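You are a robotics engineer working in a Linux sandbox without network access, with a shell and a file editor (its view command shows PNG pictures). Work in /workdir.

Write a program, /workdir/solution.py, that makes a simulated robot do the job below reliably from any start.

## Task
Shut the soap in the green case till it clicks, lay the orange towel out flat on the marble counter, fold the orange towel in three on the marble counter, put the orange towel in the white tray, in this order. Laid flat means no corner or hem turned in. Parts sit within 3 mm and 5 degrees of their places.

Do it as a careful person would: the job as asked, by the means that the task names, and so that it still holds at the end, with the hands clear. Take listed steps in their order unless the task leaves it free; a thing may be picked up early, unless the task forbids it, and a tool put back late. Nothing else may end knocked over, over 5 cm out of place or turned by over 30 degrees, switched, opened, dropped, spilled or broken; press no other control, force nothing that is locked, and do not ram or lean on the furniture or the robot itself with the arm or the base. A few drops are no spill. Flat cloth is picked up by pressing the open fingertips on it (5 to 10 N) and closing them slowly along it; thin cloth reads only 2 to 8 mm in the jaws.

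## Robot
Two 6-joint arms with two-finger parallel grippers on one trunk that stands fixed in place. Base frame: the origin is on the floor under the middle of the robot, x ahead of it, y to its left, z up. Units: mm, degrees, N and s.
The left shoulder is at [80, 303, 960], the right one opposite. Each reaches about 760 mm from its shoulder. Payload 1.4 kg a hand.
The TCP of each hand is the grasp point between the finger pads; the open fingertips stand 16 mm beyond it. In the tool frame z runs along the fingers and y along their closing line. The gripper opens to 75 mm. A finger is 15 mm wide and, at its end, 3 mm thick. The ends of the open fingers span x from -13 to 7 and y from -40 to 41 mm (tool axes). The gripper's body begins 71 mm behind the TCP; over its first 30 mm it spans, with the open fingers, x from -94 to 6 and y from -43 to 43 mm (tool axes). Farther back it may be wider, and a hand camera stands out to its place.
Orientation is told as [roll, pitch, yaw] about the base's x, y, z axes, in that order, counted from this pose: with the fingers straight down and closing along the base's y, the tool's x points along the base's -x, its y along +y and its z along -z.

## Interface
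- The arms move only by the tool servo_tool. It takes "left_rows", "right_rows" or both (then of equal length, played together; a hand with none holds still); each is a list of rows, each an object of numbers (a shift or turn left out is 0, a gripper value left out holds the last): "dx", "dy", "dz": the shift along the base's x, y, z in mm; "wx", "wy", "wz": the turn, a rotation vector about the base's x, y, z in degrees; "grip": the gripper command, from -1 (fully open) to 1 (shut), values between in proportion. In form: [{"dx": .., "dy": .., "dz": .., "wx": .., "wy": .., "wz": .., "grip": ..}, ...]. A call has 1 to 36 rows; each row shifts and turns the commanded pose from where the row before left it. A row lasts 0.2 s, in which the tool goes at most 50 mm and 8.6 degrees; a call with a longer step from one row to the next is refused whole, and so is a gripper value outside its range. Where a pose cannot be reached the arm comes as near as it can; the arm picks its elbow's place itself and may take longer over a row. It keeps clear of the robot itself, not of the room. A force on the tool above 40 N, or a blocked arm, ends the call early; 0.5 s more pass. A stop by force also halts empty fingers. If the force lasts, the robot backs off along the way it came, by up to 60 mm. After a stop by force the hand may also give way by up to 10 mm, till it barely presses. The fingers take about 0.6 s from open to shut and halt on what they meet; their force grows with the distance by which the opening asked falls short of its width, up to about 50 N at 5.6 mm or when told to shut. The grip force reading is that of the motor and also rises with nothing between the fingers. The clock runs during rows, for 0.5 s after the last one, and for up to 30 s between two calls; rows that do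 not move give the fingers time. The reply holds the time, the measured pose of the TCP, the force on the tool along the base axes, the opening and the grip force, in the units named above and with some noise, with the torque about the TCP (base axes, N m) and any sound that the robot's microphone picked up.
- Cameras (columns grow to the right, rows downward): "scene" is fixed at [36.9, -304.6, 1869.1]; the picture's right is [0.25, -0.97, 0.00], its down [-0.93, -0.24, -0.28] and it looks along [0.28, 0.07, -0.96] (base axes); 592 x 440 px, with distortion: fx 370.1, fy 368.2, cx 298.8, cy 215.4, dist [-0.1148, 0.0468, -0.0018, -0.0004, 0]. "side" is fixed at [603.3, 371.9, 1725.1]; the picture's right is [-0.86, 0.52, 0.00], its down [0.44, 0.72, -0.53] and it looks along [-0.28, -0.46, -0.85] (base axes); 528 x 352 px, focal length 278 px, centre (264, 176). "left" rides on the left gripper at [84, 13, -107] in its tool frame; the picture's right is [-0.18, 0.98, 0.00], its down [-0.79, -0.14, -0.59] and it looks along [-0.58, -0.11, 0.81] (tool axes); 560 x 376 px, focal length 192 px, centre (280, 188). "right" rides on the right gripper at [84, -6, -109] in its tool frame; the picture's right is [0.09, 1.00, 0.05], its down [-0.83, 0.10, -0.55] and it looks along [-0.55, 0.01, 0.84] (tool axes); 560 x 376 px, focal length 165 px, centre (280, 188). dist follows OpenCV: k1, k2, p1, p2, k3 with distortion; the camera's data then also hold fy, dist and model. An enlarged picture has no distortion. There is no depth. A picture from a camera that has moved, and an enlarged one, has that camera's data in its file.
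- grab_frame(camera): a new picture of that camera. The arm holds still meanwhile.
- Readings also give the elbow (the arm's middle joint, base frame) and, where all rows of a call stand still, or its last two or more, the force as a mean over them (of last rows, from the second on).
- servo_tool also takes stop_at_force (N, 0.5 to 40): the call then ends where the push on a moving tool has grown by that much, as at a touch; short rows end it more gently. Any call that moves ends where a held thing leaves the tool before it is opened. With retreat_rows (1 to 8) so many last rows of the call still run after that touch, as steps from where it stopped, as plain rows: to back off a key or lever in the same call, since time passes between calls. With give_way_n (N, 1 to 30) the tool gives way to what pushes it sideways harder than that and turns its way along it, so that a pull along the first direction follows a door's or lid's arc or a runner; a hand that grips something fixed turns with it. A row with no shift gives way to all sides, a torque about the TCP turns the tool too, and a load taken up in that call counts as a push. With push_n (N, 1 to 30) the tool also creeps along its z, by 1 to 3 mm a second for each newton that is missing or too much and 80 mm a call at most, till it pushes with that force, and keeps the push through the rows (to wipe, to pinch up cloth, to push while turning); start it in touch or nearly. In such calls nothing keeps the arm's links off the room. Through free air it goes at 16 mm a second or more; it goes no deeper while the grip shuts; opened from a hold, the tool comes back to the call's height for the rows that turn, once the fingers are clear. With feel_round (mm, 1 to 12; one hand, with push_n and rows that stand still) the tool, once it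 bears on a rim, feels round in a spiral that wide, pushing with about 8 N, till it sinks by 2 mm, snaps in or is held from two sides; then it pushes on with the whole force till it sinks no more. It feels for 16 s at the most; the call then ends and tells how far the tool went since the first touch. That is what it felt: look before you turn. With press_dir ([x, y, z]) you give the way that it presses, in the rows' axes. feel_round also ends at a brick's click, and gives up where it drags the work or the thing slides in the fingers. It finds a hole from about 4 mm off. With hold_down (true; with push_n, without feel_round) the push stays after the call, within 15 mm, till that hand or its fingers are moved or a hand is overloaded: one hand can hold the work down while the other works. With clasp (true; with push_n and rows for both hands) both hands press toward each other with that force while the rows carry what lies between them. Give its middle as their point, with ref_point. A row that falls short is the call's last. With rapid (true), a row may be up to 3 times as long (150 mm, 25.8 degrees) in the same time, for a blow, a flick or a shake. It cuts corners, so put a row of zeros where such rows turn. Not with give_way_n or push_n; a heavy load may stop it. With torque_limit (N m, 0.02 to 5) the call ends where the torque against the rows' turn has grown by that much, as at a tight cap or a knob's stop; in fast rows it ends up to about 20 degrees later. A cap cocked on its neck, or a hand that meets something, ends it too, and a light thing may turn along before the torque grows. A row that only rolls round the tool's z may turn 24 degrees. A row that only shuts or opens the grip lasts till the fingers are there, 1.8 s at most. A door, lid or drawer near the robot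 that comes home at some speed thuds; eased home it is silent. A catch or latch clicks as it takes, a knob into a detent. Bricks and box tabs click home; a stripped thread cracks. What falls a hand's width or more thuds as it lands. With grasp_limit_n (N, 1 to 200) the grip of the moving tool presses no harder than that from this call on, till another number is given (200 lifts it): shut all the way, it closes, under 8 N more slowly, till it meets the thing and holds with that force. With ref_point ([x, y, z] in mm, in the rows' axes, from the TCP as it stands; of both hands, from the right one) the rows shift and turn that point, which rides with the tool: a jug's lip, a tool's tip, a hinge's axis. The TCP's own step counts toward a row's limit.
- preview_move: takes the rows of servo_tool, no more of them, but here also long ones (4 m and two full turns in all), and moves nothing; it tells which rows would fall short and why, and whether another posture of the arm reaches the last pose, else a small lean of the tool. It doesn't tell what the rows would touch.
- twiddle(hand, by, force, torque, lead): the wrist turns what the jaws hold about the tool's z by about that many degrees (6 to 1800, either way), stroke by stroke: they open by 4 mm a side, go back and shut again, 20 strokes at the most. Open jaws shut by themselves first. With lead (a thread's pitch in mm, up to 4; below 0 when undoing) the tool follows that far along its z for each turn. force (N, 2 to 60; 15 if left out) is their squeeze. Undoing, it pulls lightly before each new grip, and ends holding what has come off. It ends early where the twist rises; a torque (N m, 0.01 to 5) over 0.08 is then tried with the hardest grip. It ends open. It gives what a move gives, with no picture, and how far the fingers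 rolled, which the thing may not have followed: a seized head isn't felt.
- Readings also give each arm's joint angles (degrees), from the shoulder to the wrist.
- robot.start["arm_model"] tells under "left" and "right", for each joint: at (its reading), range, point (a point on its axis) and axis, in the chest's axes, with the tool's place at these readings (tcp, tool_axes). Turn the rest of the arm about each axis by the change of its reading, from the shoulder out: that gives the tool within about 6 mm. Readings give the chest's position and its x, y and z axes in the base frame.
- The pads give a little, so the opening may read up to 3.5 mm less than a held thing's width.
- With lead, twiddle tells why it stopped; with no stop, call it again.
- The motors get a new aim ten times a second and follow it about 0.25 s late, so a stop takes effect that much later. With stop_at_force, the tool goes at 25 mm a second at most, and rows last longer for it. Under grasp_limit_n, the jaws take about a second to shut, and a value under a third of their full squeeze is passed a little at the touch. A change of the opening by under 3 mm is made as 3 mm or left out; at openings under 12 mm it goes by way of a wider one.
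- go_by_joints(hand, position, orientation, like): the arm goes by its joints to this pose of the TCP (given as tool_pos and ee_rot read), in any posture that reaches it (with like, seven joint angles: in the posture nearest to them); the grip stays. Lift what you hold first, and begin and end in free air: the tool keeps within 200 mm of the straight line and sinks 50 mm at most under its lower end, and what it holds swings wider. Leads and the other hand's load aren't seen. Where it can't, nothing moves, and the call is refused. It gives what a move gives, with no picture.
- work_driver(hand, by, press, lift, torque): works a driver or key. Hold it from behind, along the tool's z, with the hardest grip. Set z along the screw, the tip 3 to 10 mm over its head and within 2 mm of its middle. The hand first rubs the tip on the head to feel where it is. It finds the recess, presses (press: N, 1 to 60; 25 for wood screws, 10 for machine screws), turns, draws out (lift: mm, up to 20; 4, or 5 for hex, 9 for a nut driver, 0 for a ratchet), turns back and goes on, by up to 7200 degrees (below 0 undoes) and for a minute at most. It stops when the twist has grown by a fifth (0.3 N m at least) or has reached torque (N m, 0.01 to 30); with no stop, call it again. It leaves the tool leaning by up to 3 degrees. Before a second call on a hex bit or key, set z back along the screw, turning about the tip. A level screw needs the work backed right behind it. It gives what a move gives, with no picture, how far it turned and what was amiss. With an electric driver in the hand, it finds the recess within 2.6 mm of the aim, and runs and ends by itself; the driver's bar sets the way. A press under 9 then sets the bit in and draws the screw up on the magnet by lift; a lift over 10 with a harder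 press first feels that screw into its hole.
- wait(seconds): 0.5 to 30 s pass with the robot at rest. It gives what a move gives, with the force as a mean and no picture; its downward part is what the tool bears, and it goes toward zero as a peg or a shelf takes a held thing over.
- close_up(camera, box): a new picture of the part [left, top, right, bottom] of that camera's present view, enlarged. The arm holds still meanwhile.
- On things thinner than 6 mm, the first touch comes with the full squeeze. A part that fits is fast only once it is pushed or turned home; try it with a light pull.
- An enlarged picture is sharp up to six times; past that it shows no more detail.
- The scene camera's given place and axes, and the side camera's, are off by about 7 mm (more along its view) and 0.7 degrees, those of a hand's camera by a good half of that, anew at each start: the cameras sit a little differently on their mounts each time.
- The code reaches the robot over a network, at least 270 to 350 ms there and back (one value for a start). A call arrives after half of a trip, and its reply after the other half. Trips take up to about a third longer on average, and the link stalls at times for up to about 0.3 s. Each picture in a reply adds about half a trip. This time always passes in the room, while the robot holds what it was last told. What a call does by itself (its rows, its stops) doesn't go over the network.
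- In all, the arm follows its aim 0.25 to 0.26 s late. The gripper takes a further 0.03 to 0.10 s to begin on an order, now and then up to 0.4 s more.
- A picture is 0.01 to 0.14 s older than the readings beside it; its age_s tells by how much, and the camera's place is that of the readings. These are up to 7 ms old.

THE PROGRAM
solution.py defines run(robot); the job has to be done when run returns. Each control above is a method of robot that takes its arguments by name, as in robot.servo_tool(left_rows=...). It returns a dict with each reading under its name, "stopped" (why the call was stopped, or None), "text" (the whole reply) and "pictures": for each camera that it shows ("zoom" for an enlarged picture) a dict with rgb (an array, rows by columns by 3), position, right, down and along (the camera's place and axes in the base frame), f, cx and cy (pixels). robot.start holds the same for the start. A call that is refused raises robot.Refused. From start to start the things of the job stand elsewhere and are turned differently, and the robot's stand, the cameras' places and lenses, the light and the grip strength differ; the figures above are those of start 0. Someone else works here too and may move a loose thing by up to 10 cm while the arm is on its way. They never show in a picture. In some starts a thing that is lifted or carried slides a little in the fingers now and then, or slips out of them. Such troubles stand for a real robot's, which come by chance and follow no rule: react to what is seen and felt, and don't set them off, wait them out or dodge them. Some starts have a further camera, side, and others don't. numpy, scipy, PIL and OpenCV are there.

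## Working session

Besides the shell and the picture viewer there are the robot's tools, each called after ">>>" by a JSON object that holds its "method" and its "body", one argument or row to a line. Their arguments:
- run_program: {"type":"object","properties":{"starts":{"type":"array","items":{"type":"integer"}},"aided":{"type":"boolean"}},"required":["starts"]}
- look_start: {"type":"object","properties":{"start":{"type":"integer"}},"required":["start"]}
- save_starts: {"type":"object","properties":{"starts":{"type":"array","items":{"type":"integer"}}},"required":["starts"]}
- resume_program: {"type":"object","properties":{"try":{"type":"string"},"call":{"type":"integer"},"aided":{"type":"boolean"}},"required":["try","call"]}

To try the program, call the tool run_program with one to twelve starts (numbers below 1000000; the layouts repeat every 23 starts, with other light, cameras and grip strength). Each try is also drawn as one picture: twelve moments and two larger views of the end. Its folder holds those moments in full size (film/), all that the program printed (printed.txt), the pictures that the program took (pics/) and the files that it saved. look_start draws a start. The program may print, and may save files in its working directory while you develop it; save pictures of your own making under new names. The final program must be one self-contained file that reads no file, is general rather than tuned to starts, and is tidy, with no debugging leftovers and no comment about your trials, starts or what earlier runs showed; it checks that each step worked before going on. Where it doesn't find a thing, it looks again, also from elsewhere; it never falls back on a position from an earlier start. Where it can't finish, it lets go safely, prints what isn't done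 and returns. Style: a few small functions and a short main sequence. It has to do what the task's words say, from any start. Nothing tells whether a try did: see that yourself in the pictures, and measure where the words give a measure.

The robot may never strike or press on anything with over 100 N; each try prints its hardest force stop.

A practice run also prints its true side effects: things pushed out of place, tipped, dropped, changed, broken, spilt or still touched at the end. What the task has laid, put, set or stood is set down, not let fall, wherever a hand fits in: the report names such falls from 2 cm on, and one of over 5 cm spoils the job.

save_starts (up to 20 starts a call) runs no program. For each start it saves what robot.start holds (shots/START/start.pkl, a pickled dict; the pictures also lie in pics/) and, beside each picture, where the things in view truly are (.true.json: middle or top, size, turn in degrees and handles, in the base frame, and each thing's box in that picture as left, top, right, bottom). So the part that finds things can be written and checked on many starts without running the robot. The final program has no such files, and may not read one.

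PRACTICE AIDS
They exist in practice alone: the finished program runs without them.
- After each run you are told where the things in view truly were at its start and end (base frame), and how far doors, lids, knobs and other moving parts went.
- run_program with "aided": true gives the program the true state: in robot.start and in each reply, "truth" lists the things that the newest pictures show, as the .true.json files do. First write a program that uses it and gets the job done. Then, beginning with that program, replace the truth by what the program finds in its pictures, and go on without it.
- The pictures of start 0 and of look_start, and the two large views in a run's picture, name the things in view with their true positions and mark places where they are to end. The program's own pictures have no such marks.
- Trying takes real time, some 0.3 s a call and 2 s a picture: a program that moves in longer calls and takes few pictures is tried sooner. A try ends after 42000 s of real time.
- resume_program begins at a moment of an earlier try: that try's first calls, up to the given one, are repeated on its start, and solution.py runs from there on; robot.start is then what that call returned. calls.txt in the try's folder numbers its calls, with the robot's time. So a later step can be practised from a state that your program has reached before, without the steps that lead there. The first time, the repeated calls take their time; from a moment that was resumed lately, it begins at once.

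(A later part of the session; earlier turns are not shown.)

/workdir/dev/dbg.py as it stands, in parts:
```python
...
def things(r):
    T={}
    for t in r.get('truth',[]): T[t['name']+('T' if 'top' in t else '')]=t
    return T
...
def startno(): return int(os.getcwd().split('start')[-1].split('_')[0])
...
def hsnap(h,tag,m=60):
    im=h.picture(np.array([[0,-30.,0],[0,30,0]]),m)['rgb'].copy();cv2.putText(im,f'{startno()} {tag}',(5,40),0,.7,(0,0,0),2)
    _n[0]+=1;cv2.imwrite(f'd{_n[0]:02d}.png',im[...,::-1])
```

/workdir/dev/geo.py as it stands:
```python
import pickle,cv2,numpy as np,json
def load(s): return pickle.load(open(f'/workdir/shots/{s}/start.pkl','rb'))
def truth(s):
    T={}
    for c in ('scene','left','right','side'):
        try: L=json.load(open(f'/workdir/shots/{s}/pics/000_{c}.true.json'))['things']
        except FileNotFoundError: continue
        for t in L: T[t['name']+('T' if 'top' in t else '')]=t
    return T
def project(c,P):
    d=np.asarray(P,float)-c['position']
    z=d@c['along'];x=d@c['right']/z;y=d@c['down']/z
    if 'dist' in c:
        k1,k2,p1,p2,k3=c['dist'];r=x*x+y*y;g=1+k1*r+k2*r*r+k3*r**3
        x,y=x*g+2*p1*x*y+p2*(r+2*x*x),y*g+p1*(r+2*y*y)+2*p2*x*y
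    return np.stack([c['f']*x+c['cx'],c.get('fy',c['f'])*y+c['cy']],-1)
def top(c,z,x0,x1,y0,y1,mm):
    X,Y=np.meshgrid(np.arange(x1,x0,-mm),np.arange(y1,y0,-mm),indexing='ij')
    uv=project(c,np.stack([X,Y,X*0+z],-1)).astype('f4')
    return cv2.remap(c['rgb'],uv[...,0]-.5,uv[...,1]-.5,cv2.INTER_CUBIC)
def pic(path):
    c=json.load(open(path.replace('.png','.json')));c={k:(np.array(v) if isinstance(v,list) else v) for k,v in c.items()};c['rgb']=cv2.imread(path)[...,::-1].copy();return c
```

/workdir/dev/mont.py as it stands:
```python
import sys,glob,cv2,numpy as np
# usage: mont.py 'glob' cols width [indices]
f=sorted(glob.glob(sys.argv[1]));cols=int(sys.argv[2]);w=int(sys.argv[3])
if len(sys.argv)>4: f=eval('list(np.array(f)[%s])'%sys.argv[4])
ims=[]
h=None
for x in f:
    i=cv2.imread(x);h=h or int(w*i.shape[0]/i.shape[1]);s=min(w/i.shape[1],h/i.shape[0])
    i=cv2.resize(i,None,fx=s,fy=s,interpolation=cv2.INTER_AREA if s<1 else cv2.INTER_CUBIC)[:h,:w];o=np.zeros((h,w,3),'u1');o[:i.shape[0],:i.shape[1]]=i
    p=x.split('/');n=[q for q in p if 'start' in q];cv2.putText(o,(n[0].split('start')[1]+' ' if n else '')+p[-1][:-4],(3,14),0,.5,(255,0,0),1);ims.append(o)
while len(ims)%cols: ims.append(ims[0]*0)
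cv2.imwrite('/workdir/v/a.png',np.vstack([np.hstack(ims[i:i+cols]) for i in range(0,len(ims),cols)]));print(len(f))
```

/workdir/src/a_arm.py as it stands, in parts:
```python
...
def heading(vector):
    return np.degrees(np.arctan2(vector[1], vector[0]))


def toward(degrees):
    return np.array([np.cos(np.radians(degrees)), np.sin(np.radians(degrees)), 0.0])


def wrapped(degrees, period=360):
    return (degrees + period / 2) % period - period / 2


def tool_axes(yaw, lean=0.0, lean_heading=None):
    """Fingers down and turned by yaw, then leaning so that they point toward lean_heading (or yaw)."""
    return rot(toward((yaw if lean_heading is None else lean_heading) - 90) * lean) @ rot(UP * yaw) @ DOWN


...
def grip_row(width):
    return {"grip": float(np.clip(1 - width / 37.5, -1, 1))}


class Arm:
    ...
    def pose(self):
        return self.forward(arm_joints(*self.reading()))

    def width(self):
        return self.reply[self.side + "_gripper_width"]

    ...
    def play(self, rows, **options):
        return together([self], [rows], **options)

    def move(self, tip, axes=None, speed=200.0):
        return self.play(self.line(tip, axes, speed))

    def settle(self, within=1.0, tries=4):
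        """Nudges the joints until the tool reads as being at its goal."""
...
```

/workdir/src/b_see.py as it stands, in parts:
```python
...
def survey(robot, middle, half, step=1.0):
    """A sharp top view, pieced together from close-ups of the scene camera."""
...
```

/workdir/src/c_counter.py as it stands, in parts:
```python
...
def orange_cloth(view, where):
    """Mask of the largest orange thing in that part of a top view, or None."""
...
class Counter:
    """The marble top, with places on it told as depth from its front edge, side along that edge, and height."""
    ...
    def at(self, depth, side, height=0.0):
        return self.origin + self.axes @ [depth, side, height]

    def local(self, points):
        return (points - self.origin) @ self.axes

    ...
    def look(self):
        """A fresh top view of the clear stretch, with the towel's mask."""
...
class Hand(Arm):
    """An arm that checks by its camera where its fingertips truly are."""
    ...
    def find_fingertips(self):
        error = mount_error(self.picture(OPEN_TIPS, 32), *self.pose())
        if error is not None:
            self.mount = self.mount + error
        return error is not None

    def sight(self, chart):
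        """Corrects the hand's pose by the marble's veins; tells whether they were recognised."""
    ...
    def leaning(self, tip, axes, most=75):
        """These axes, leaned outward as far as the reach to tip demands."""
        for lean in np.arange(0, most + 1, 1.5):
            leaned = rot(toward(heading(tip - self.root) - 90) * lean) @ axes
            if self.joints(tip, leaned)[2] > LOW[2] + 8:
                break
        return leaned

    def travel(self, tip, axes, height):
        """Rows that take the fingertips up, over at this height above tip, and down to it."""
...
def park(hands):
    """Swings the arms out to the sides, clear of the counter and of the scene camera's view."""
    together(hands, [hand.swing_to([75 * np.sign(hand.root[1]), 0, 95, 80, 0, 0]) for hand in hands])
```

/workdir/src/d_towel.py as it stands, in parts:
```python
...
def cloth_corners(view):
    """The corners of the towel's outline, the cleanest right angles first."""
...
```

>>> {"method": "run_program", "body": {
  "starts": [1,2,5,6,9,12,13,14],
  "aided": true
}}

```text
start 1: the program ran to its end; ended at 196 s after 113 calls; force stops 0; side effects: none; picture: runs/017_start1/film.png
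truly, at the start (base frame, mm): green soap case middle [397.0, 104.0, 773.0], turned 7.0 degrees; small soap cake middle [306.0, 69.0, 775.0], turned 83.0 degrees; soap case lid middle [517.0, 72.0, 772.0], turned -123.0 degrees; orange towel middle [493.0, -447.0, 776.0], its own corners [[440.0, -370.0, 761.0], [573.0, -432.0, 761.0], [657.0, -418.0, 764.0], [407.0, -536.0, 764.0]], 33% lying open; marble counter top [404.0, 146.0, 758.0], turned -84.0 degrees; white tray top [416.0, 310.0, 762.0], turned 5.0 degrees; white tray middle [416.0, 310.0, 770.0], turned 5.0 degrees; tablet middle [540.0, -227.0, 764.0], turned -32.0 degrees; tablet middle [564.0, -189.0, 764.0], turned -32.0 degrees; blue face flannel middle [534.0, 552.0, 763.0], its own corners [[514.0, 460.0, 761.0], [515.0, 462.0, 766.0], [483.0, 626.0, 766.0], [480.0, 626.0, 761.0]], 56% lying open; tablet counting tray middle [581.0, -199.0, 763.0], turned -122.0 degrees; tablet middle [574.0, -248.0, 764.0], turned -32.0 degrees; tablet middle [588.0, -151.0, 764.0], turned -32.0 degrees; tablet middle [598.0, -210.0, 764.0], turned -32.0 degrees; soap board middle [406.0, 117.0, 761.0], turned 1.0 degrees; comb middle [588.0, 367.0, 760.0], turned -86.0 degrees
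truly, at the end (base frame, mm): green soap case middle [397.0, 104.0, 773.0], turned 7.0 degrees; small soap cake middle [306.0, 69.0, 775.0], turned 83.0 degrees; soap case lid middle [517.0, 72.0, 772.0], turned -123.0 degrees; orange towel middle [407.0, -160.0, 771.0], its own corners [[521.0, -264.0, 761.0], [454.0, -13.0, 761.0], [455.0, -204.0, 779.0], [401.0, -317.0, 761.0]], 40% lying open; marble counter top [404.0, 146.0, 758.0], turned -84.0 degrees; white tray top [416.0, 310.0, 762.0], turned 5.0 degrees; soap board middle [406.0, 117.0, 761.0], turned 1.0 degrees; tablet middle [595.0, -147.0, 764.0], turned -30.0 degrees; tablet middle [572.0, -186.0, 764.0], turned -30.0 degrees; tablet crusher middle [635.0, 64.0, 791.0], turned 12.0 degrees; tablet middle [549.0, -225.0, 764.0], turned -30.0 degrees; tablet counting tray middle [590.0, -196.0, 763.0], turned -120.0 degrees; crusher lever middle [619.0, 136.0, 902.0], turned to 80.0 degrees (shut 0.0, open 80.0); tablet middle [629.0, -168.0, 764.0], turned -31.0 degrees; tablet middle [606.0, -207.0, 764.0], turned -31.0 degrees; tablet middle [583.0, -245.0, 764.0], turned -31.0 degrees
truly, parts that move: top hearing drawer slides from 0 (shut) to 380 (open) mm: 0 at the start, 0 to 0 on the way, 0 at the end; thursday lid turns from 0 (shut) to 115 (open) degrees: -0 at the start, -0 to -0 on the way, -0 at the end; sunday lid turns from 0 (shut) to 115 (open) degrees: -0 at the start, -0 to -0 on the way, -0 at the end; crusher lever turns from 0 (shut) to 80 (open) degrees: 80 at the start, 80 to 80 on the way, 80 at the end; monday lid turns from 0 (shut) to 115 (open) degrees: -0 at the start, -0 to -0 on the way, -0 at the end; tuesday lid turns from 0 (shut) to 115 (open) degrees: -0 at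 the start, -0 to -0 on the way, -0 at the end
[0.33, 0.34, 0.35, 0.34, 0.4, 0.4]

start 2: the program ran to its end; ended at 169 s after 97 calls; force stops 0; side effects: none; picture: runs/017_start2/film.png
truly, at the start (base frame, mm): green soap case middle [408.0, 227.0, 780.0], turned -20.0 degrees; small soap cake middle [329.0, 234.0, 781.0], turned -12.0 degrees; soap case lid middle [497.0, 213.0, 780.0], turned -7.0 degrees; orange towel middle [452.0, -304.0, 783.0], its own corners [[411.0, -213.0, 767.0], [531.0, -300.0, 767.0], [613.0, -312.0, 772.0], [331.0, -389.0, 767.0]], 36% lying open; marble counter top [416.0, 264.0, 765.0], turned -87.0 degrees; white tray top [418.0, 451.0, 768.0], turned 3.0 degrees; white tray middle [418.0, 451.0, 777.0], turned 3.0 degrees; tablet middle [571.0, -156.0, 771.0], turned 10.0 degrees; soap board middle [426.0, 216.0, 767.0], turned -11.0 degrees; tablet counting tray middle [583.0, -108.0, 769.0], turned -80.0 degrees; tablet middle [603.0, -105.0, 771.0], turned 10.0 degrees; tablet middle [610.0, -149.0, 771.0], turned 10.0 degrees; blue face flannel middle [567.0, 662.0, 770.0], its own corners [[542.0, 572.0, 767.0], [543.0, 573.0, 773.0], [520.0, 739.0, 773.0], [516.0, 739.0, 767.0]], 56% lying open; medicine cup middle [594.0, -257.0, 785.0], turned 3.0 degrees; top tablet drawer middle [393.0, 478.0, 582.0], slid to 42.6 (shut 0.0, open 380.0); comb middle [623.0, 479.0, 767.0], turned -89.0 degrees
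truly, at the end (base frame, mm): green soap case middle [408.0, 227.0, 780.0], turned -20.0 degrees; small soap cake middle [329.0, 234.0, 781.0], turned -12.0 degrees; soap case lid middle [497.0, 213.0, 780.0], turned -7.0 degrees; orange towel middle [453.0, -304.0, 781.0], its own corners [[411.0, -213.0, 767.0], [532.0, -300.0, 767.0], [614.0, -280.0, 769.0], [329.0, -399.0, 770.0]], 39% lying open; marble counter top [416.0, 264.0, 765.0], turned -87.0 degrees; white tray top [418.0, 451.0, 768.0], turned 3.0 degrees; grey face flannel middle [452.0, -520.0, 770.0], its own corners [[557.0, -553.0, 767.0], [556.0, -552.0, 773.0], [360.0, -573.0, 773.0], [360.0, -577.0, 767.0]], 55% lying open; water thermometer middle [604.0, -436.0, 771.0], turned -87.0 degrees; medicine cup middle [594.0, -257.0, 785.0], turned 3.0 degrees; tablet middle [571.0, -156.0, 771.0], turned 10.0 degrees; medicine cup middle [663.0, -253.0, 785.0], turned 3.0 degrees; tablet middle [610.0, -149.0, 771.0], turned 10.0 degrees; saline bottle cap middle [721.0, -390.0, 858.0], turned -87.0 degrees; saline bottle middle [721.0, -390.0, 813.0], turned -87.0 degrees; tablet counting tray middle [583.0, -108.0, 769.0], turned -80.0 degrees; tablet middle [603.0, -105.0, 771.0], turned 10.0 degrees
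truly, parts that move: top tablet drawer slides from 0 (shut) to 380 (open) mm: 42.6 at the start, 42.6 to 42.6 on the way, 42.6 at the end; top hearing drawer slides from 0 (shut) to 380 (open) mm: 0 at the start, 0 to 0 on the way, 0 at the end; crusher lever turns from 0 (shut) to 80 (open) degrees: 80 at the start, 80 to 80 on the way, 80 at the end; sunday lid turns from 0 (shut) to 115 (open) degrees: -0 at the start, -0 to -0 on the way, -0 at the end; monday lid turns from 0 (shut) to 115 (open) degrees: -0 at the start, -0 to -0 on the way, -0 at the end; tuesday lid turns from 0 (shut) to 115 (open) degrees: -0 at the start, -0 to -0 on the way, -0 at the end; wednesday lid turns from 0 (shut) to 115 (open) degrees: -0 at the start, -0 to -0 on the way, -0 at the end; water thermometer power button slides from 0 (shut) to 3 (open) mm: -0 at the start, -0 to -0 on the way, -0 at the end
[0.36, 0.37, 0.37, 0.38, 0.38, 0.39]

start 5: the program ran to its end; ended at 182 s after 103 calls; force stops 0; side effects: none; picture: runs/017_start5/film.png
truly, at the start (base frame, mm): green soap case middle [463.0, 137.0, 782.0], turned 6.0 degrees; small soap cake middle [373.0, 161.0, 783.0], turned -124.0 degrees; soap case lid middle [558.0, 140.0, 782.0], turned -164.0 degrees; orange towel middle [446.0, -393.0, 785.0], its own corners [[384.0, -315.0, 769.0], [524.0, -375.0, 769.0], [597.0, -343.0, 774.0], [364.0, -482.0, 772.0]], 33% lying open; marble counter top [483.0, 144.0, 766.0], turned -92.0 degrees; white tray top [509.0, 324.0, 770.0], turned -4.0 degrees; white tray middle [509.0, 324.0, 779.0], turned -4.0 degrees; tablet counting tray middle [615.0, -221.0, 771.0], turned -46.0 degrees; soap board middle [478.0, 122.0, 769.0], turned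 -5.0 degrees; tablet middle [632.0, -267.0, 773.0], turned 44.0 degrees; tablet middle [660.0, -239.0, 773.0], turned 44.0 degrees; medicine cup middle [608.0, -392.0, 787.0], turned -2.0 degrees
truly, at the end (base frame, mm): green soap case middle [463.0, 137.0, 782.0], turned 6.0 degrees; small soap cake middle [373.0, 161.0, 783.0], turned -124.0 degrees; soap case lid middle [558.0, 140.0, 782.0], turned -164.0 degrees; orange towel middle [452.0, -101.0, 782.0], its own corners [[450.0, 0.0, 774.0], [505.0, -149.0, 770.0], [533.0, -234.0, 771.0], [357.0, -183.0, 773.0]], 34% lying open; marble counter top [483.0, 144.0, 766.0], turned -92.0 degrees; white tray top [509.0, 324.0, 770.0], turned -4.0 degrees; tablet middle [597.0, -175.0, 773.0], turned 44.0 degrees; tablet middle [600.0, -235.0, 773.0], turned 44.0 degrees; tablet counting tray middle [615.0, -221.0, 771.0], turned -46.0 degrees; tablet middle [629.0, -207.0, 773.0], turned 44.0 degrees; tablet middle [632.0, -267.0, 773.0], turned 44.0 degrees; tablet middle [660.0, -239.0, 773.0], turned 44.0 degrees; top hearing drawer middle [470.0, -71.0, 584.0], slid to 35.8 (shut 0.0, open 380.0); soap board middle [478.0, 122.0, 769.0], turned -5.0 degrees; medicine cup middle [608.0, -392.0, 787.0], turned -2.0 degrees; tablet crusher middle [713.0, 16.0, 799.0], turned 12.0 degrees
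truly, parts that move: top hearing drawer slides from 0 (shut) to 380 (open) mm: 35.8 at the start, 35.8 to 35.8 on the way, 35.8 at the end; crusher lever turns from 0 (shut) to 80 (open) degrees: 80 at the start, 80 to 80 on the way, 80 at the end; tuesday lid turns from 0 (shut) to 115 (open) degrees: -0 at the start, -0 to -0 on the way, -0 at the end; wednesday lid turns from 0 (shut) to 115 (open) degrees: -0 at the start, -0 to -0 on the way, -0 at the end; water thermometer power button slides from 0 (shut) to 3 (open) mm: -0 at the start, -0 to -0 on the way, -0 at the end; middle hearing drawer slides from 0 (shut) to 380 (open) mm: 58.3 at the start, 58.3 to 58.3 on the way, 58.3 at the end; monday lid turns from 0 (shut) to 115 (open) degrees: -0 at the start, -0 to -0 on the way, -0 at the end
[0.33, 0.36, 0.35, 0.35, 0.35, 0.34]

start 6: the program ran to its end; ended at 171 s after 120 calls; force stops 0; side effects: none; picture: runs/017_start6/film.png
truly, at the start (base frame, mm): green soap case middle [512.0, 157.0, 778.0], turned 171.0 degrees; small soap cake middle [440.0, 147.0, 779.0], turned -1.0 degrees; soap case lid middle [633.0, 226.0, 779.0], turned -53.0 degrees; orange towel middle [522.0, -370.0, 782.0], its own corners [[493.0, -277.0, 766.0], [601.0, -378.0, 765.0], [678.0, -408.0, 768.0], [388.0, -430.0, 768.0]], 35% lying open; marble counter top [528.0, 223.0, 763.0], turned -87.0 degrees; white tray top [532.0, 398.0, 767.0], turned 5.0 degrees; soap board middle [545.0, 220.0, 766.0], turned 6.0 degrees; white tray middle [532.0, 398.0, 775.0], turned 5.0 degrees
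truly, at the end (base frame, mm): green soap case middle [512.0, 157.0, 778.0], turned 171.0 degrees; small soap cake middle [440.0, 147.0, 779.0], turned -1.0 degrees; soap case lid middle [633.0, 226.0, 779.0], turned -53.0 degrees; orange towel middle [522.0, -372.0, 781.0], its own corners [[492.0, -276.0, 766.0], [601.0, -378.0, 765.0], [678.0, -408.0, 769.0], [395.0, -429.0, 768.0]], 36% lying open; marble counter top [528.0, 223.0, 763.0], turned -87.0 degrees; white tray top [532.0, 398.0, 767.0], turned 5.0 degrees; grey face flannel middle [555.0, -561.0, 768.0], its own corners [[660.0, -595.0, 766.0], [658.0, -594.0, 772.0], [462.0, -613.0, 772.0], [462.0, -617.0, 766.0]], 55% lying open; medicine cup middle [663.0, -350.0, 783.0], turned 6.0 degrees; water thermometer middle [707.0, -478.0, 770.0], turned -87.0 degrees; medicine cup middle [769.0, -296.0, 783.0], turned 3.0 degrees; tablet counting tray middle [692.0, -154.0, 768.0], turned -102.0 degrees; saline bottle cap middle [825.0, -434.0, 856.0], turned -87.0 degrees; saline bottle middle [825.0, -434.0, 812.0], turned -87.0 degrees; saturday lid middle [792.0, -188.0, 786.0], turned to -0.0 degrees (shut 0.0, open 115.0); cough syrup bottle cap middle [859.0, -512.0, 881.0], turned -87.0 degrees; cough syrup bottle middle [859.0, -512.0, 824.0], turned -87.0 degrees
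truly, parts that move: top hearing drawer slides from 0 (shut) to 380 (open) mm: 63.9 at the start, 63.9 to 63.9 on the way, 63.9 at the end; crusher lever turns from 0 (shut) to 80 (open) degrees: 80 at the start, 80 to 80 on the way, 80 at the end; tuesday lid turns from 0 (shut) to 115 (open) degrees: -0 at the start, -0 to -0 on the way, -0 at the end; wednesday lid turns from 0 (shut) to 115 (open) degrees: -0 at the start, -0 to -0 on the way, -0 at the end; monday lid turns from 0 (shut) to 115 (open) degrees: -0 at the start, -0 to -0 on the way, -0 at the end; thursday lid turns from 0 (shut) to 115 (open) degrees: -0 at the start, -0 to -0 on the way, -0 at the end; saturday lid turns from 0 (shut) to 115 (open) degrees: -0 at the start, -0 to -0 on the way, -0 at the end; friday lid turns from 0 (shut) to 115 (open) degrees: -0 at the start, -0 to -0 on the way, -0 at the end
[0.35, 0.35, 0.35, 0.35, 0.35, 0.36]

start 9: the program ran to its end; ended at 211 s after 115 calls; force stops 0; side effects: none; picture: runs/017_start9/film.png
truly, at the start (base frame, mm): green soap case middle [417.0, 57.0, 781.0], turned -83.0 degrees; small soap cake middle [336.0, 73.0, 783.0], turned 16.0 degrees; soap case lid middle [496.0, 115.0, 782.0], turned -173.0 degrees; orange towel middle [466.0, -431.0, 785.0], its own corners [[406.0, -355.0, 769.0], [543.0, -411.0, 769.0], [584.0, -390.0, 802.0], [386.0, -519.0, 772.0]], 31% lying open; marble counter top [424.0, 113.0, 766.0], turned -85.0 degrees; white tray top [427.0, 284.0, 770.0], turned 5.0 degrees; white tray middle [427.0, 284.0, 778.0], turned 5.0 degrees; blue face flannel middle [559.0, 517.0, 771.0], its own corners [[538.0, 426.0, 769.0], [538.0, 428.0, 775.0], [509.0, 593.0, 775.0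], [506.0, 592.0, 769.0]], 56% lying open; tablet middle [599.0, -241.0, 773.0], turned 10.0 degrees; tablet middle [607.0, -286.0, 773.0], turned 10.0 degrees; tablet counting tray middle [618.0, -238.0, 771.0], turned -80.0 degrees; soap board middle [413.0, 105.0, 769.0], turned 7.0 degrees; tablet middle [630.0, -190.0, 773.0], turned 10.0 degrees; tablet middle [638.0, -234.0, 773.0], turned 10.0 degrees; medicine cup middle [620.0, -400.0, 786.0], turned 5.0 degrees; tablet middle [646.0, -278.0, 773.0], turned 10.0 degrees
truly, at the end (base frame, mm): green soap case middle [417.0, 57.0, 781.0], turned -83.0 degrees; small soap cake middle [336.0, 73.0, 783.0], turned 16.0 degrees; soap case lid middle [496.0, 115.0, 782.0], turned -173.0 degrees; orange towel middle [413.0, -169.0, 781.0], its own corners [[396.0, -130.0, 769.0], [364.0, -278.0, 769.0], [484.0, -213.0, 769.0], [361.0, -231.0, 769.0]], 36% lying open; marble counter top [424.0, 113.0, 766.0], turned -85.0 degrees; white tray top [427.0, 284.0, 770.0], turned 5.0 degrees; tablet middle [591.0, -197.0, 773.0], turned 10.0 degrees; tablet middle [599.0, -241.0, 773.0], turned 10.0 degrees; tablet middle [607.0, -286.0, 773.0], turned 10.0 degrees; tablet counting tray middle [618.0, -238.0, 771.0], turned -80.0 degrees; tablet middle [630.0, -190.0, 773.0], turned 10.0 degrees; tablet middle [638.0, -234.0, 773.0], turned 10.0 degrees; top hearing drawer middle [423.0, -103.0, 584.0], slid to 52.7 (shut 0.0, open 380.0); tablet middle [646.0, -278.0, 773.0], turned 10.0 degrees; medicine cup middle [620.0, -400.0, 786.0], turned 5.0 degrees; soap board middle [413.0, 105.0, 769.0], turned 7.0 degrees
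truly, parts that move: top hearing drawer slides from 0 (shut) to 380 (open) mm: 52.7 at the start, 52.7 to 52.7 on the way, 52.7 at the end; main top cupboard door turns from 0 (shut) to 100 (open) degrees: 0 at the start, 0 to 0 on the way, 0 at the end; saturday lid turns from 0 (shut) to 115 (open) degrees: -0 at the start, -0 to -0 on the way, -0 at the end; crusher lever turns from 0 (shut) to 80 (open) degrees: 80 at the start, 80 to 80 on the way, 80 at the end
[0.31, 0.31, 0.37, 0.36, 0.36, 0.36]

start 12: the program ran to its end; ended at 178 s after 105 calls; force stops 0; side effects: none; picture: runs/017_start12/film.png
truly, at the start (base frame, mm): green soap case middle [498.0, 165.0, 771.0], turned 22.0 degrees; small soap cake middle [404.0, 101.0, 773.0], turned 138.0 degrees; soap case lid middle [584.0, 182.0, 772.0], turned -10.0 degrees; orange towel middle [536.0, -387.0, 775.0], its own corners [[513.0, -293.0, 759.0], [616.0, -400.0, 759.0], [688.0, -434.0, 764.0], [409.0, -447.0, 760.0]], 33% lying open; marble counter top [498.0, 184.0, 756.0], turned -84.0 degrees; white tray top [499.0, 364.0, 760.0], turned 7.0 degrees; white tray middle [499.0, 364.0, 769.0], turned 7.0 degrees; soap board middle [507.0, 176.0, 759.0], turned 11.0 degrees; tablet counting tray middle [681.0, -170.0, 761.0], turned -84.0 degrees
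truly, at the end (base frame, mm): green soap case middle [498.0, 165.0, 771.0], turned 22.0 degrees; small soap cake middle [404.0, 101.0, 773.0], turned 138.0 degrees; soap case lid middle [584.0, 182.0, 772.0], turned -10.0 degrees; orange towel middle [536.0, -391.0, 774.0], its own corners [[513.0, -293.0, 759.0], [616.0, -400.0, 759.0], [688.0, -434.0, 764.0], [412.0, -475.0, 762.0]], 35% lying open; marble counter top [498.0, 184.0, 756.0], turned -84.0 degrees; white tray top [499.0, 364.0, 760.0], turned 7.0 degrees; grey face flannel middle [567.0, -598.0, 762.0], its own corners [[674.0, -626.0, 759.0], [672.0, -625.0, 765.0], [477.0, -655.0, 765.0], [477.0, -659.0, 759.0]], 55% lying open; medicine cup middle [697.0, -329.0, 777.0], turned 6.0 degrees; water thermometer middle [715.0, -507.0, 763.0], turned -84.0 degrees; water thermometer power button middle [722.0, -581.0, 773.0], slid to -0.0 (shut 0.0, open 3.0); medicine cup middle [767.0, -322.0, 777.0], turned 6.0 degrees; saline bottle cap middle [830.0, -456.0, 850.0], turned -84.0 degrees; tablet counting tray middle [681.0, -170.0, 761.0], turned -84.0 degrees; saline bottle middle [830.0, -456.0, 805.0], turned -84.0 degrees; cough syrup bottle cap middle [868.0, -533.0, 875.0], turned -84.0 degrees; saturday lid middle [807.0, -242.0, 780.0], turned to -0.0 degrees (shut 0.0, open 115.0)
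truly, parts that move: top hearing drawer slides from 0 (shut) to 380 (open) mm: 0 at the start, 0 to 0 on the way, 0 at the end; crusher lever turns from 0 (shut) to 80 (open) degrees: 80 at the start, 80 to 80 on the way, 80 at the end; sunday lid turns from 0 (shut) to 115 (open) degrees: -0 at the start, -0 to -0 on the way, -0 at the end; monday lid turns from 0 (shut) to 115 (open) degrees: -0 at the start, -0 to -0 on the way, -0 at the end; tuesday lid turns from 0 (shut) to 115 (open) degrees: -0 at the start, -0 to -0 on the way, -0 at the end; wednesday lid turns from 0 (shut) to 115 (open) degrees: -0 at the start, -0 to -0 on the way, -0 at the end; main top cupboard door turns from 0 (shut) to 100 (open) degrees: 0 at the start, 0 to 0 on the way, 0 at the end; saturday lid turns from 0 (shut) to 115 (open) degrees: -0 at the start, -0 to -0 on the way, -0 at the end
[0.33, 0.33, 0.34, 0.34, 0.34, 0.35]

start 13: the program ran to its end; ended at 143 s after 95 calls; force stops 0; side effects: none; picture: runs/017_start13/film.png
truly, at the start (base frame, mm): green soap case middle [385.0, 215.0, 773.0], turned -7.0 degrees; small soap cake middle [307.0, 197.0, 775.0], turned -96.0 degrees; soap case lid middle [485.0, 198.0, 774.0], turned 173.0 degrees; orange towel middle [443.0, -338.0, 776.0], its own corners [[409.0, -248.0, 761.0], [522.0, -342.0, 761.0], [605.0, -348.0, 766.0], [321.0, -403.0, 762.0]], 33% lying open; marble counter top [415.0, 237.0, 758.0], turned -86.0 degrees; white tray top [417.0, 397.0, 762.0], turned 0.0 degrees; white tray middle [417.0, 397.0, 770.0], turned 0.0 degrees; tablet counting tray middle [574.0, -128.0, 763.0], turned -117.0 degrees; soap board middle [408.0, 211.0, 761.0], turned -5.0 degrees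; medicine cup middle [595.0, -283.0, 778.0], turned 4.0 degrees; blue face flannel middle [564.0, 636.0, 763.0], its own corners [[539.0, 546.0, 761.0], [540.0, 547.0, 766.0], [516.0, 713.0, 766.0], [513.0, 712.0, 761.0]], 56% lying open; tablet crusher middle [586.0, 91.0, 791.0], turned -19.0 degrees; crusher lever middle [610.0, 161.0, 902.0], turned to 80.0 degrees (shut 0.0, open 80.0); comb middle [627.0, 414.0, 760.0], turned -90.0 degrees; medicine cup middle [665.0, -279.0, 778.0], turned 4.0 degrees; top tablet drawer middle [434.0, 453.0, 576.0], slid to 0.0 (shut 0.0, open 380.0)
truly, at the end (base frame, mm): green soap case middle [385.0, 215.0, 773.0], turned -7.0 degrees; small soap cake middle [307.0, 197.0, 775.0], turned -96.0 degrees; soap case lid middle [485.0, 198.0, 774.0], turned 173.0 degrees; orange towel middle [446.0, -340.0, 776.0], its own corners [[408.0, -248.0, 761.0], [522.0, -342.0, 761.0], [606.0, -344.0, 766.0], [346.0, -427.0, 764.0]], 33% lying open; marble counter top [415.0, 237.0, 758.0], turned -86.0 degrees; white tray top [417.0, 397.0, 762.0], turned 0.0 degrees; grey face flannel middle [455.0, -547.0, 763.0], its own corners [[561.0, -579.0, 761.0], [560.0, -578.0, 766.0], [363.0, -601.0, 766.0], [363.0, -604.0, 761.0]], 55% lying open; medicine cup middle [595.0, -283.0, 778.0], turned 4.0 degrees; water thermometer middle [607.0, -461.0, 765.0], turned -86.0 degrees; water thermometer power button middle [611.0, -536.0, 775.0], slid to -0.0 (shut 0.0, open 3.0); medicine cup middle [665.0, -279.0, 778.0], turned 4.0 degrees; saline bottle cap middle [724.0, -415.0, 851.0], turned -86.0 degrees; saline bottle middle [724.0, -415.0, 807.0], turned -86.0 degrees; tablet counting tray middle [574.0, -128.0, 763.0], turned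 -117.0 degrees; cough syrup bottle cap middle [759.0, -493.0, 876.0], turned -86.0 degrees; cough syrup bottle middle [759.0, -493.0, 819.0], turned -86.0 degrees
truly, parts that move: crusher lever turns from 0 (shut) to 80 (open) degrees: 80 at the start, 80 to 80 on the way, 80 at the end; top tablet drawer slides from 0 (shut) to 380 (open) mm: 0 at the start, 0 to 0 on the way, 0 at the end; top hearing drawer slides from 0 (shut) to 380 (open) mm: 25.4 at the start, 25.4 to 25.4 on the way, 25.4 at the end; sunday lid turns from 0 (shut) to 115 (open) degrees: -0 at the start, -0 to -0 on the way, -0 at the end; monday lid turns from 0 (shut) to 115 (open) degrees: -0 at the start, -0 to -0 on the way, -0 at the end; tuesday lid turns from 0 (shut) to 115 (open) degrees: -0 at the start, -0 to -0 on the way, -0 at the end; water thermometer power button slides from 0 (shut) to 3 (open) mm: -0 at the start, -0 to -0 on the way, -0 at the end; main top cupboard door turns from 0 (shut) to 100 (open) degrees: 13 at the start, 13 to 13 on the way, 13 at the end
[0.33, 0.33, 0.33, 0.34, 0.34, 0.33]

start 14: the program ran to its end; ended at 204 s after 124 calls; force stops 0; side effects: none; picture: runs/017_start14/film.png
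truly, at the start (base frame, mm): green soap case middle [454.0, 216.0, 784.0], turned 11.0 degrees; small soap cake middle [338.0, 188.0, 786.0], turned 102.0 degrees; soap case lid middle [561.0, 160.0, 783.0], turned -76.0 degrees; orange towel middle [509.0, -377.0, 787.0], its own corners [[491.0, -281.0, 772.0], [585.0, -394.0, 771.0], [656.0, -429.0, 785.0], [367.0, -419.0, 773.0]], 34% lying open; marble counter top [445.0, 215.0, 769.0], turned -84.0 degrees; white tray top [436.0, 394.0, 773.0], turned 5.0 degrees; white tray middle [436.0, 394.0, 781.0], turned 5.0 degrees; soap board middle [451.0, 206.0, 772.0], turned 0.0 degrees; tablet counting tray middle [626.0, -140.0, 774.0], turned -84.0 degrees; blue face flannel middle [580.0, 619.0, 774.0], its own corners [[558.0, 527.0, 772.0], [559.0, 529.0, 777.0], [529.0, 694.0, 777.0], [526.0, 693.0, 772.0]], 56% lying open; medicine cup middle [642.0, -299.0, 789.0], turned 6.0 degrees; comb middle [636.0, 384.0, 771.0], turned -85.0 degrees
truly, at the end (base frame, mm): green soap case middle [454.0, 216.0, 784.0], turned 11.0 degrees; small soap cake middle [338.0, 188.0, 786.0], turned 102.0 degrees; soap case lid middle [561.0, 160.0, 783.0], turned -76.0 degrees; orange towel middle [454.0, -115.0, 781.0], its own corners [[566.0, -81.0, 772.0], [455.0, -312.0, 771.0], [530.0, -248.0, 776.0], [415.0, 91.0, 772.0]], 47% lying open; marble counter top [445.0, 215.0, 769.0], turned -84.0 degrees; white tray top [436.0, 394.0, 773.0], turned 5.0 degrees; soap board middle [451.0, 206.0, 772.0], turned 0.0 degrees; tablet crusher middle [663.0, 100.0, 802.0], turned -2.0 degrees; crusher lever middle [666.0, 174.0, 913.0], turned to 80.0 degrees (shut 0.0, open 80.0); top hearing drawer middle [497.0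, 4.0, 587.0], slid to 0.0 (shut 0.0, open 380.0); tablet counting tray middle [626.0, -140.0, 774.0], turned -84.0 degrees; white tray middle [436.0, 394.0, 781.0], turned 5.0 degrees; sunday lid middle [736.0, -45.0, 792.0], turned to -0.0 degrees (shut 0.0, open 115.0); monday lid middle [739.0, -72.0, 792.0], turned to -0.0 degrees (shut 0.0, open 115.0); tuesday lid middle [742.0, -100.0, 792.0], turned to -0.0 degrees (shut 0.0, open 115.0); comb middle [636.0, 384.0, 771.0], turned -85.0 degrees
truly, parts that move: top hearing drawer slides from 0 (shut) to 380 (open) mm: 0 at the start, 0 to 0 on the way, 0 at the end; crusher lever turns from 0 (shut) to 80 (open) degrees: 80 at the start, 80 to 80 on the way, 80 at the end; sunday lid turns from 0 (shut) to 115 (open) degrees: -0 at the start, -0 to -0 on the way, -0 at the end; monday lid turns from 0 (shut) to 115 (open) degrees: -0 at the start, -0 to -0 on the way, -0 at the end; tuesday lid turns from 0 (shut) to 115 (open) degrees: -0 at the start, -0 to -0 on the way, -0 at the end; wednesday lid turns from 0 (shut) to 115 (open) degrees: -0 at the start, -0 to -0 on the way, -0 at the end; main top cupboard door turns from 0 (shut) to 100 (open) degrees: 0 at the start, 0 to 0 on the way, 0 at the end; saturday lid turns from 0 (shut) to 115 (open) degrees: -0 at the start, -0 to -0 on the way, -0 at the end
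[0.34, 0.35, 0.37, 0.37, 0.38, 0.38]
```

```bash
cd /workdir && for s in 1 2 5 6 9 12 13 14; do echo == $s; grep -E "pinch|stopped" runs/017_start$s/log.txt | cut -c1-110; done; python dev/mont.py 'runs/017_start[26]/d0[1-8].png' 4 440
```

```text
== 1
  pinch right at [ 129. -389.] yaw 69 lean 0 err [0.6 0.3 9. ] 12.4 c0 30 w 2.9
  pinch right at [ 188. -241.] yaw 24 lean 40 err [14.8  3.2  9.6] 7.9 c2 25 w 0.0
  pinch right at [  35. -132.] yaw 12 lean 20 err [ 8.8  5.5 10.1] 22.5 c3 26 w 0.0
  pinch right at [ 207. -104.] yaw 23 lean 0 err [ 2.6  1.9 11.1] 8.2 c1 69 w 7.0
  pinch left at [163. -19.] yaw 21 lean 0 err [ 1.  -3.2  6.1] 4.9 c1 25 w 0.0
  pinch left at [165. -18.] yaw 11 lean 0 err [ 0.7 -0.7  3.7] 7.0 c1 25 w 0.0
== 2
  pinch right at [  60. -372.] yaw -129 lean 0 err [-0.1 -1.7  5.3] 11.9 c3 17 w 0.0
  pinch right at [  61. -373.] yaw -129 lean 0 err [-0.2  0.6  5.8] 13.3 c3 18 w 0.0
  pinch right at [  60. -373.] yaw -129 lean 0 err [1.1 0.8 5.5] 13.2 c3 17 w 0.0
  pinch right at [  58. -374.] yaw -129 lean 0 err [0.9 1.6 5.5] 12.4 c3 18 w 0.0
  pinch right at [  59. -374.] yaw -129 lean 0 err [1.  2.1 5.7] 12.5 c3 19 w 0.0
  pinch right at [  58. -373.] yaw 11 lean 20 err [ 5.2 -1.2  7.5] 14.6 c3 18 w 0.0
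== 5
  pinch right at [  77. -369.] yaw 73 lean 0 err [-0.3  1.3  9.1] 13.4 c0 52 w 3.0
  pinch right at [  49. -184.] yaw 30 lean 20 err [4.6 3.3 6.8] 13.3 c3 19 w 0.0
  pinch right at [  59. -183.] yaw 39 lean 20 err [3.4 2.7 6.9] 11.3 c3 17 w 0.0
  pinch right at [  61. -184.] yaw 50 lean 20 err [5.5 0.1 6.8] 12.5 c3 17 w 0.0
  pinch right at [  64. -187.] yaw 59 lean 20 err [3.2 3.  6.5] 10.0 c3 17 w 0.0
  pinch right at [  63. -186.] yaw 48 lean 20 err [4.  2.9 6.1] 11.4 c3 16 w 0.0
== 6
  pinch right at [  16. -410.] yaw 20 lean 20 err [ 5.3 -0.4  7.3] 11.6 c3 41 w 0.0
  pinch right at [  20. -409.] yaw 20 lean 20 err [ 3.1 -1.9  7.3] 11.4 c3 42 w 0.0
  pinch right at [  22. -412.] yaw 20 lean 20 err [ 3.4 -0.9  7.3] 10.3 c3 42 w 0.0
  pinch right at [  26. -416.] yaw -131 lean 0 err [-0.8  0.7  4.9] 10.2 c3 44 w 0.0
  pinch right at [  22. -415.] yaw -130 lean 0 err [ 0.7 -0.1  5.4] 8.6 c3 44 w 0.0
  pinch right at [  21. -410.] yaw 10 lean 20 err [ 4.2 -1.8  7.3] 11.2 c3 44 w 0.0
== 9
  pinch right at [  82. -500.] yaw -135 lean 0 err [2.9 0.3 8. ] 9.4 c3 15 w 4.3
  pinch right at [136. -54.] yaw 55 lean 0 err [ 0.6 -1.9  9.2] 8.3 c0 36 w 3.1
  pinch right at [  46. -207.] yaw 52 lean 20 err [3.7 0.9 9.3] 18.9 c3 19 w 0.0
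  pinch right at [  50. -205.] yaw 53 lean 20 err [4.9 2.4 8.8] 16.2 c3 20 w 0.0
  pinch right at [  57. -205.] yaw -98 lean 0 err [0.6 1.6 8.1] 15.6 c3 18 w 0.0
  pinch right at [  53. -207.] yaw -97 lean 0 err [0.6 3.  8.1] 15.4 c3 15 w 0.0
== 12
  pinch right at [  37. -430.] yaw -133 lean 0 err [ 1.7 -2.3  4.7] 8.4 c3 26 w 0.0
  pinch right at [  39. -432.] yaw -133 lean 0 err [ 1.3 -0.8  5.1] 9.4 c3 28 w 0.0
  pinch right at [  36. -429.] yaw 17 lean 20 err [ 4.8 -2.3  6.5] 9.4 c3 28 w 0.0
  pinch right at [  39. -438.] yaw -134 lean 0 err [0.6 1.2 5. ] 8.1 c3 31 w 0.0
  pinch right at [  36. -444.] yaw -135 lean 0 err [-0.1  0.3  5.2] 8.3 c3 27 w 0.0
  pinch right at [  36. -450.] yaw -136 lean 0 err [ 0.  -0.4  5. ] 9.5 c3 25 w 0.0
== 13
  pinch right at [  51. -382.] yaw 20 lean 20 err [ 3.4 -0.5  5.1] 13.2 c3 40 w 0.0
  pinch right at [  58. -388.] yaw 20 lean 20 err [ 3.3 -0.6  5.1] 13.8 c3 38 w 0.0
  pinch right at [  63. -392.] yaw -131 lean 0 err [1.3 0.8 2.8] 11.5 c3 41 w 0.0
  pinch right at [  62. -391.] yaw 19 lean 20 err [ 2.9 -0.6  5.1] 14.4 c3 39 w 0.0
  pinch right at [  69. -401.] yaw -132 lean 0 err [1.3 0.2 3.5] 9.7 c3 40 w 0.0
  pinch right at [  73. -404.] yaw -133 lean 0 err [1.5 1.4 3.5] 9.9 c3 40 w 0.0
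== 14
  pinch right at [  40. -404.] yaw 8 lean 20 err [ 5.5 -0.3  5.6] 10.8 c3 11 w 0.0
  pinch right at [  44. -405.] yaw 17 lean 20 err [ 5.6 -1.6  6.3] 8.4 c3 13 w 0.0
  pinch right at [  42. -409.] yaw 16 lean 20 err [ 6.3 -1.2  5.9] 11.0 c3 12 w 0.1
  pinch right at [  43. -414.] yaw -135 lean 0 err [2.  0.5 4.5] 7.5 c3 14 w 0.0
  pinch right at [  38. -417.] yaw 25 lean 20 err [ 3.  -1.4  5.8] 11.4 c3 13 w 0.0
  pinch right at [  42. -417.] yaw -136 lean 0 err [ 1.1 -1.   3.7] 10.2 c3 15 w 2.2
16
```

View /workdir/v/a.png

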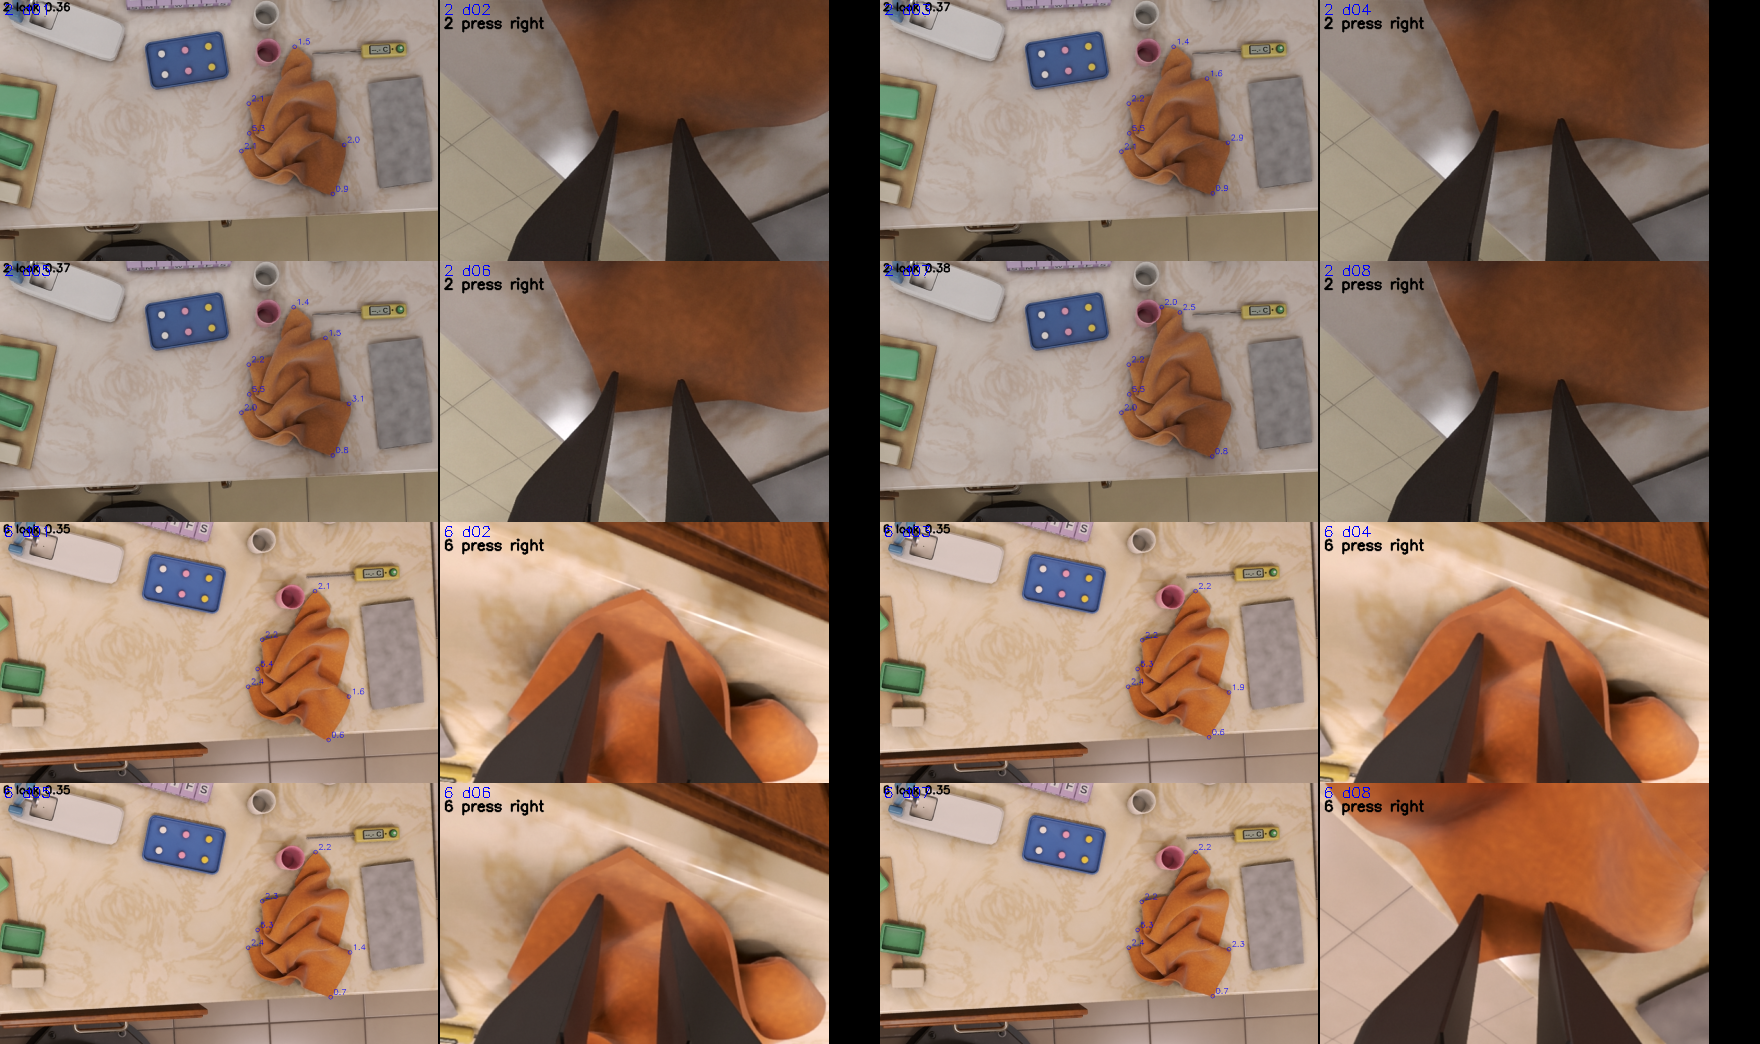

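```bash
cd /workdir && cp solution.py dev/exp_flat2.py && sed -i "/if 'truth' in robot.start:/,+1d" dev/hooks.py && cat > solution.py <<'E'
import sys; sys.path[:0]=['/workdir/dev','/workdir/src']
from d_towel import *
from hooks import wrap,S
import dbg
@wrap
def run(robot):
    H=L,R=Hand(robot,'left'),Hand(robot,'right');park(H)
    C=Counter(robot);C.look();h=R
    p=C.at(70,C.span[1]-245,70);h.play(h.travel(p,h.leaning(p,tool_axes(C.yaw-20)),60));print(h.find_fingertips(),h.mount);h.sight(C.view)
    cfg=[(40,35,0,-3,12),(40,35,0,-3,1),(26,28,0,-3,9),(40,35,0,4,12),(40,35,0,-15,12),(26,28,90,-3,9),(40,35,90,-3,12),(40,42,45,-3,12),(55,42,0,-3,15),(55,42,90,-3,15),(75,52,0,-3,20),(55,42,0,-3,1)]
    k=dbg.startno()%3*4;cfg=cfg[k:]+cfg[:k]
    for op,d,ang,z,n in cfg:
        park(H);t=dbg.things(robot.grab_frame(camera='scene'))['orange towel'];c3=np.array(t['own_corners'][3]);c3[2]=765
        v=survey(robot,c3+[70,30,0],(150,150));v.towel=orange_cloth(v,C.local(v.points)[...,0]>0)
        c=min(cloth_corners(v),key=lambda c:np.linalg.norm(c.place-c3));tip=c.place+d*toward(c.inward)
        yaw=min((c.inward+180+s*ang+e for s in(1,-1) for e in((0,180) if ang==90 else (0,))),key=lambda y:abs(wrapped(y-heading(tip-h.root))))
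        az=heading(tip-h.root);ax=tool_axes(az+np.clip(wrapped(yaw-az),-115,115))
        rows=h.travel(tip+60*UP,ax,70);h.play([rows[0]|grip_row(op)]+rows[1:],grasp_limit_n=200);h.move(tip+25*UP,ax,100);h.settle(2.5,2);h.move(tip+z*UP,speed=50)
        F=h.reply['right_contact_force'][2];z0=h.pose()[0][2]-765
        h.play([grip_row(w) for w in np.linspace(op,0,n+1)[1:]]);w=h.width()
        dbg.hsnap(h,f'{op} {d} {ang} {z} {n} w{w}')
        print('T',op,d,ang,z,n,'F',F,'z',round(z0),'w',w,'flaw',round(c.flaw,1))
        h.play([grip_row(op)]);h.move(tip+80*UP)
    park(H)
E
```

```text
(no output)
```

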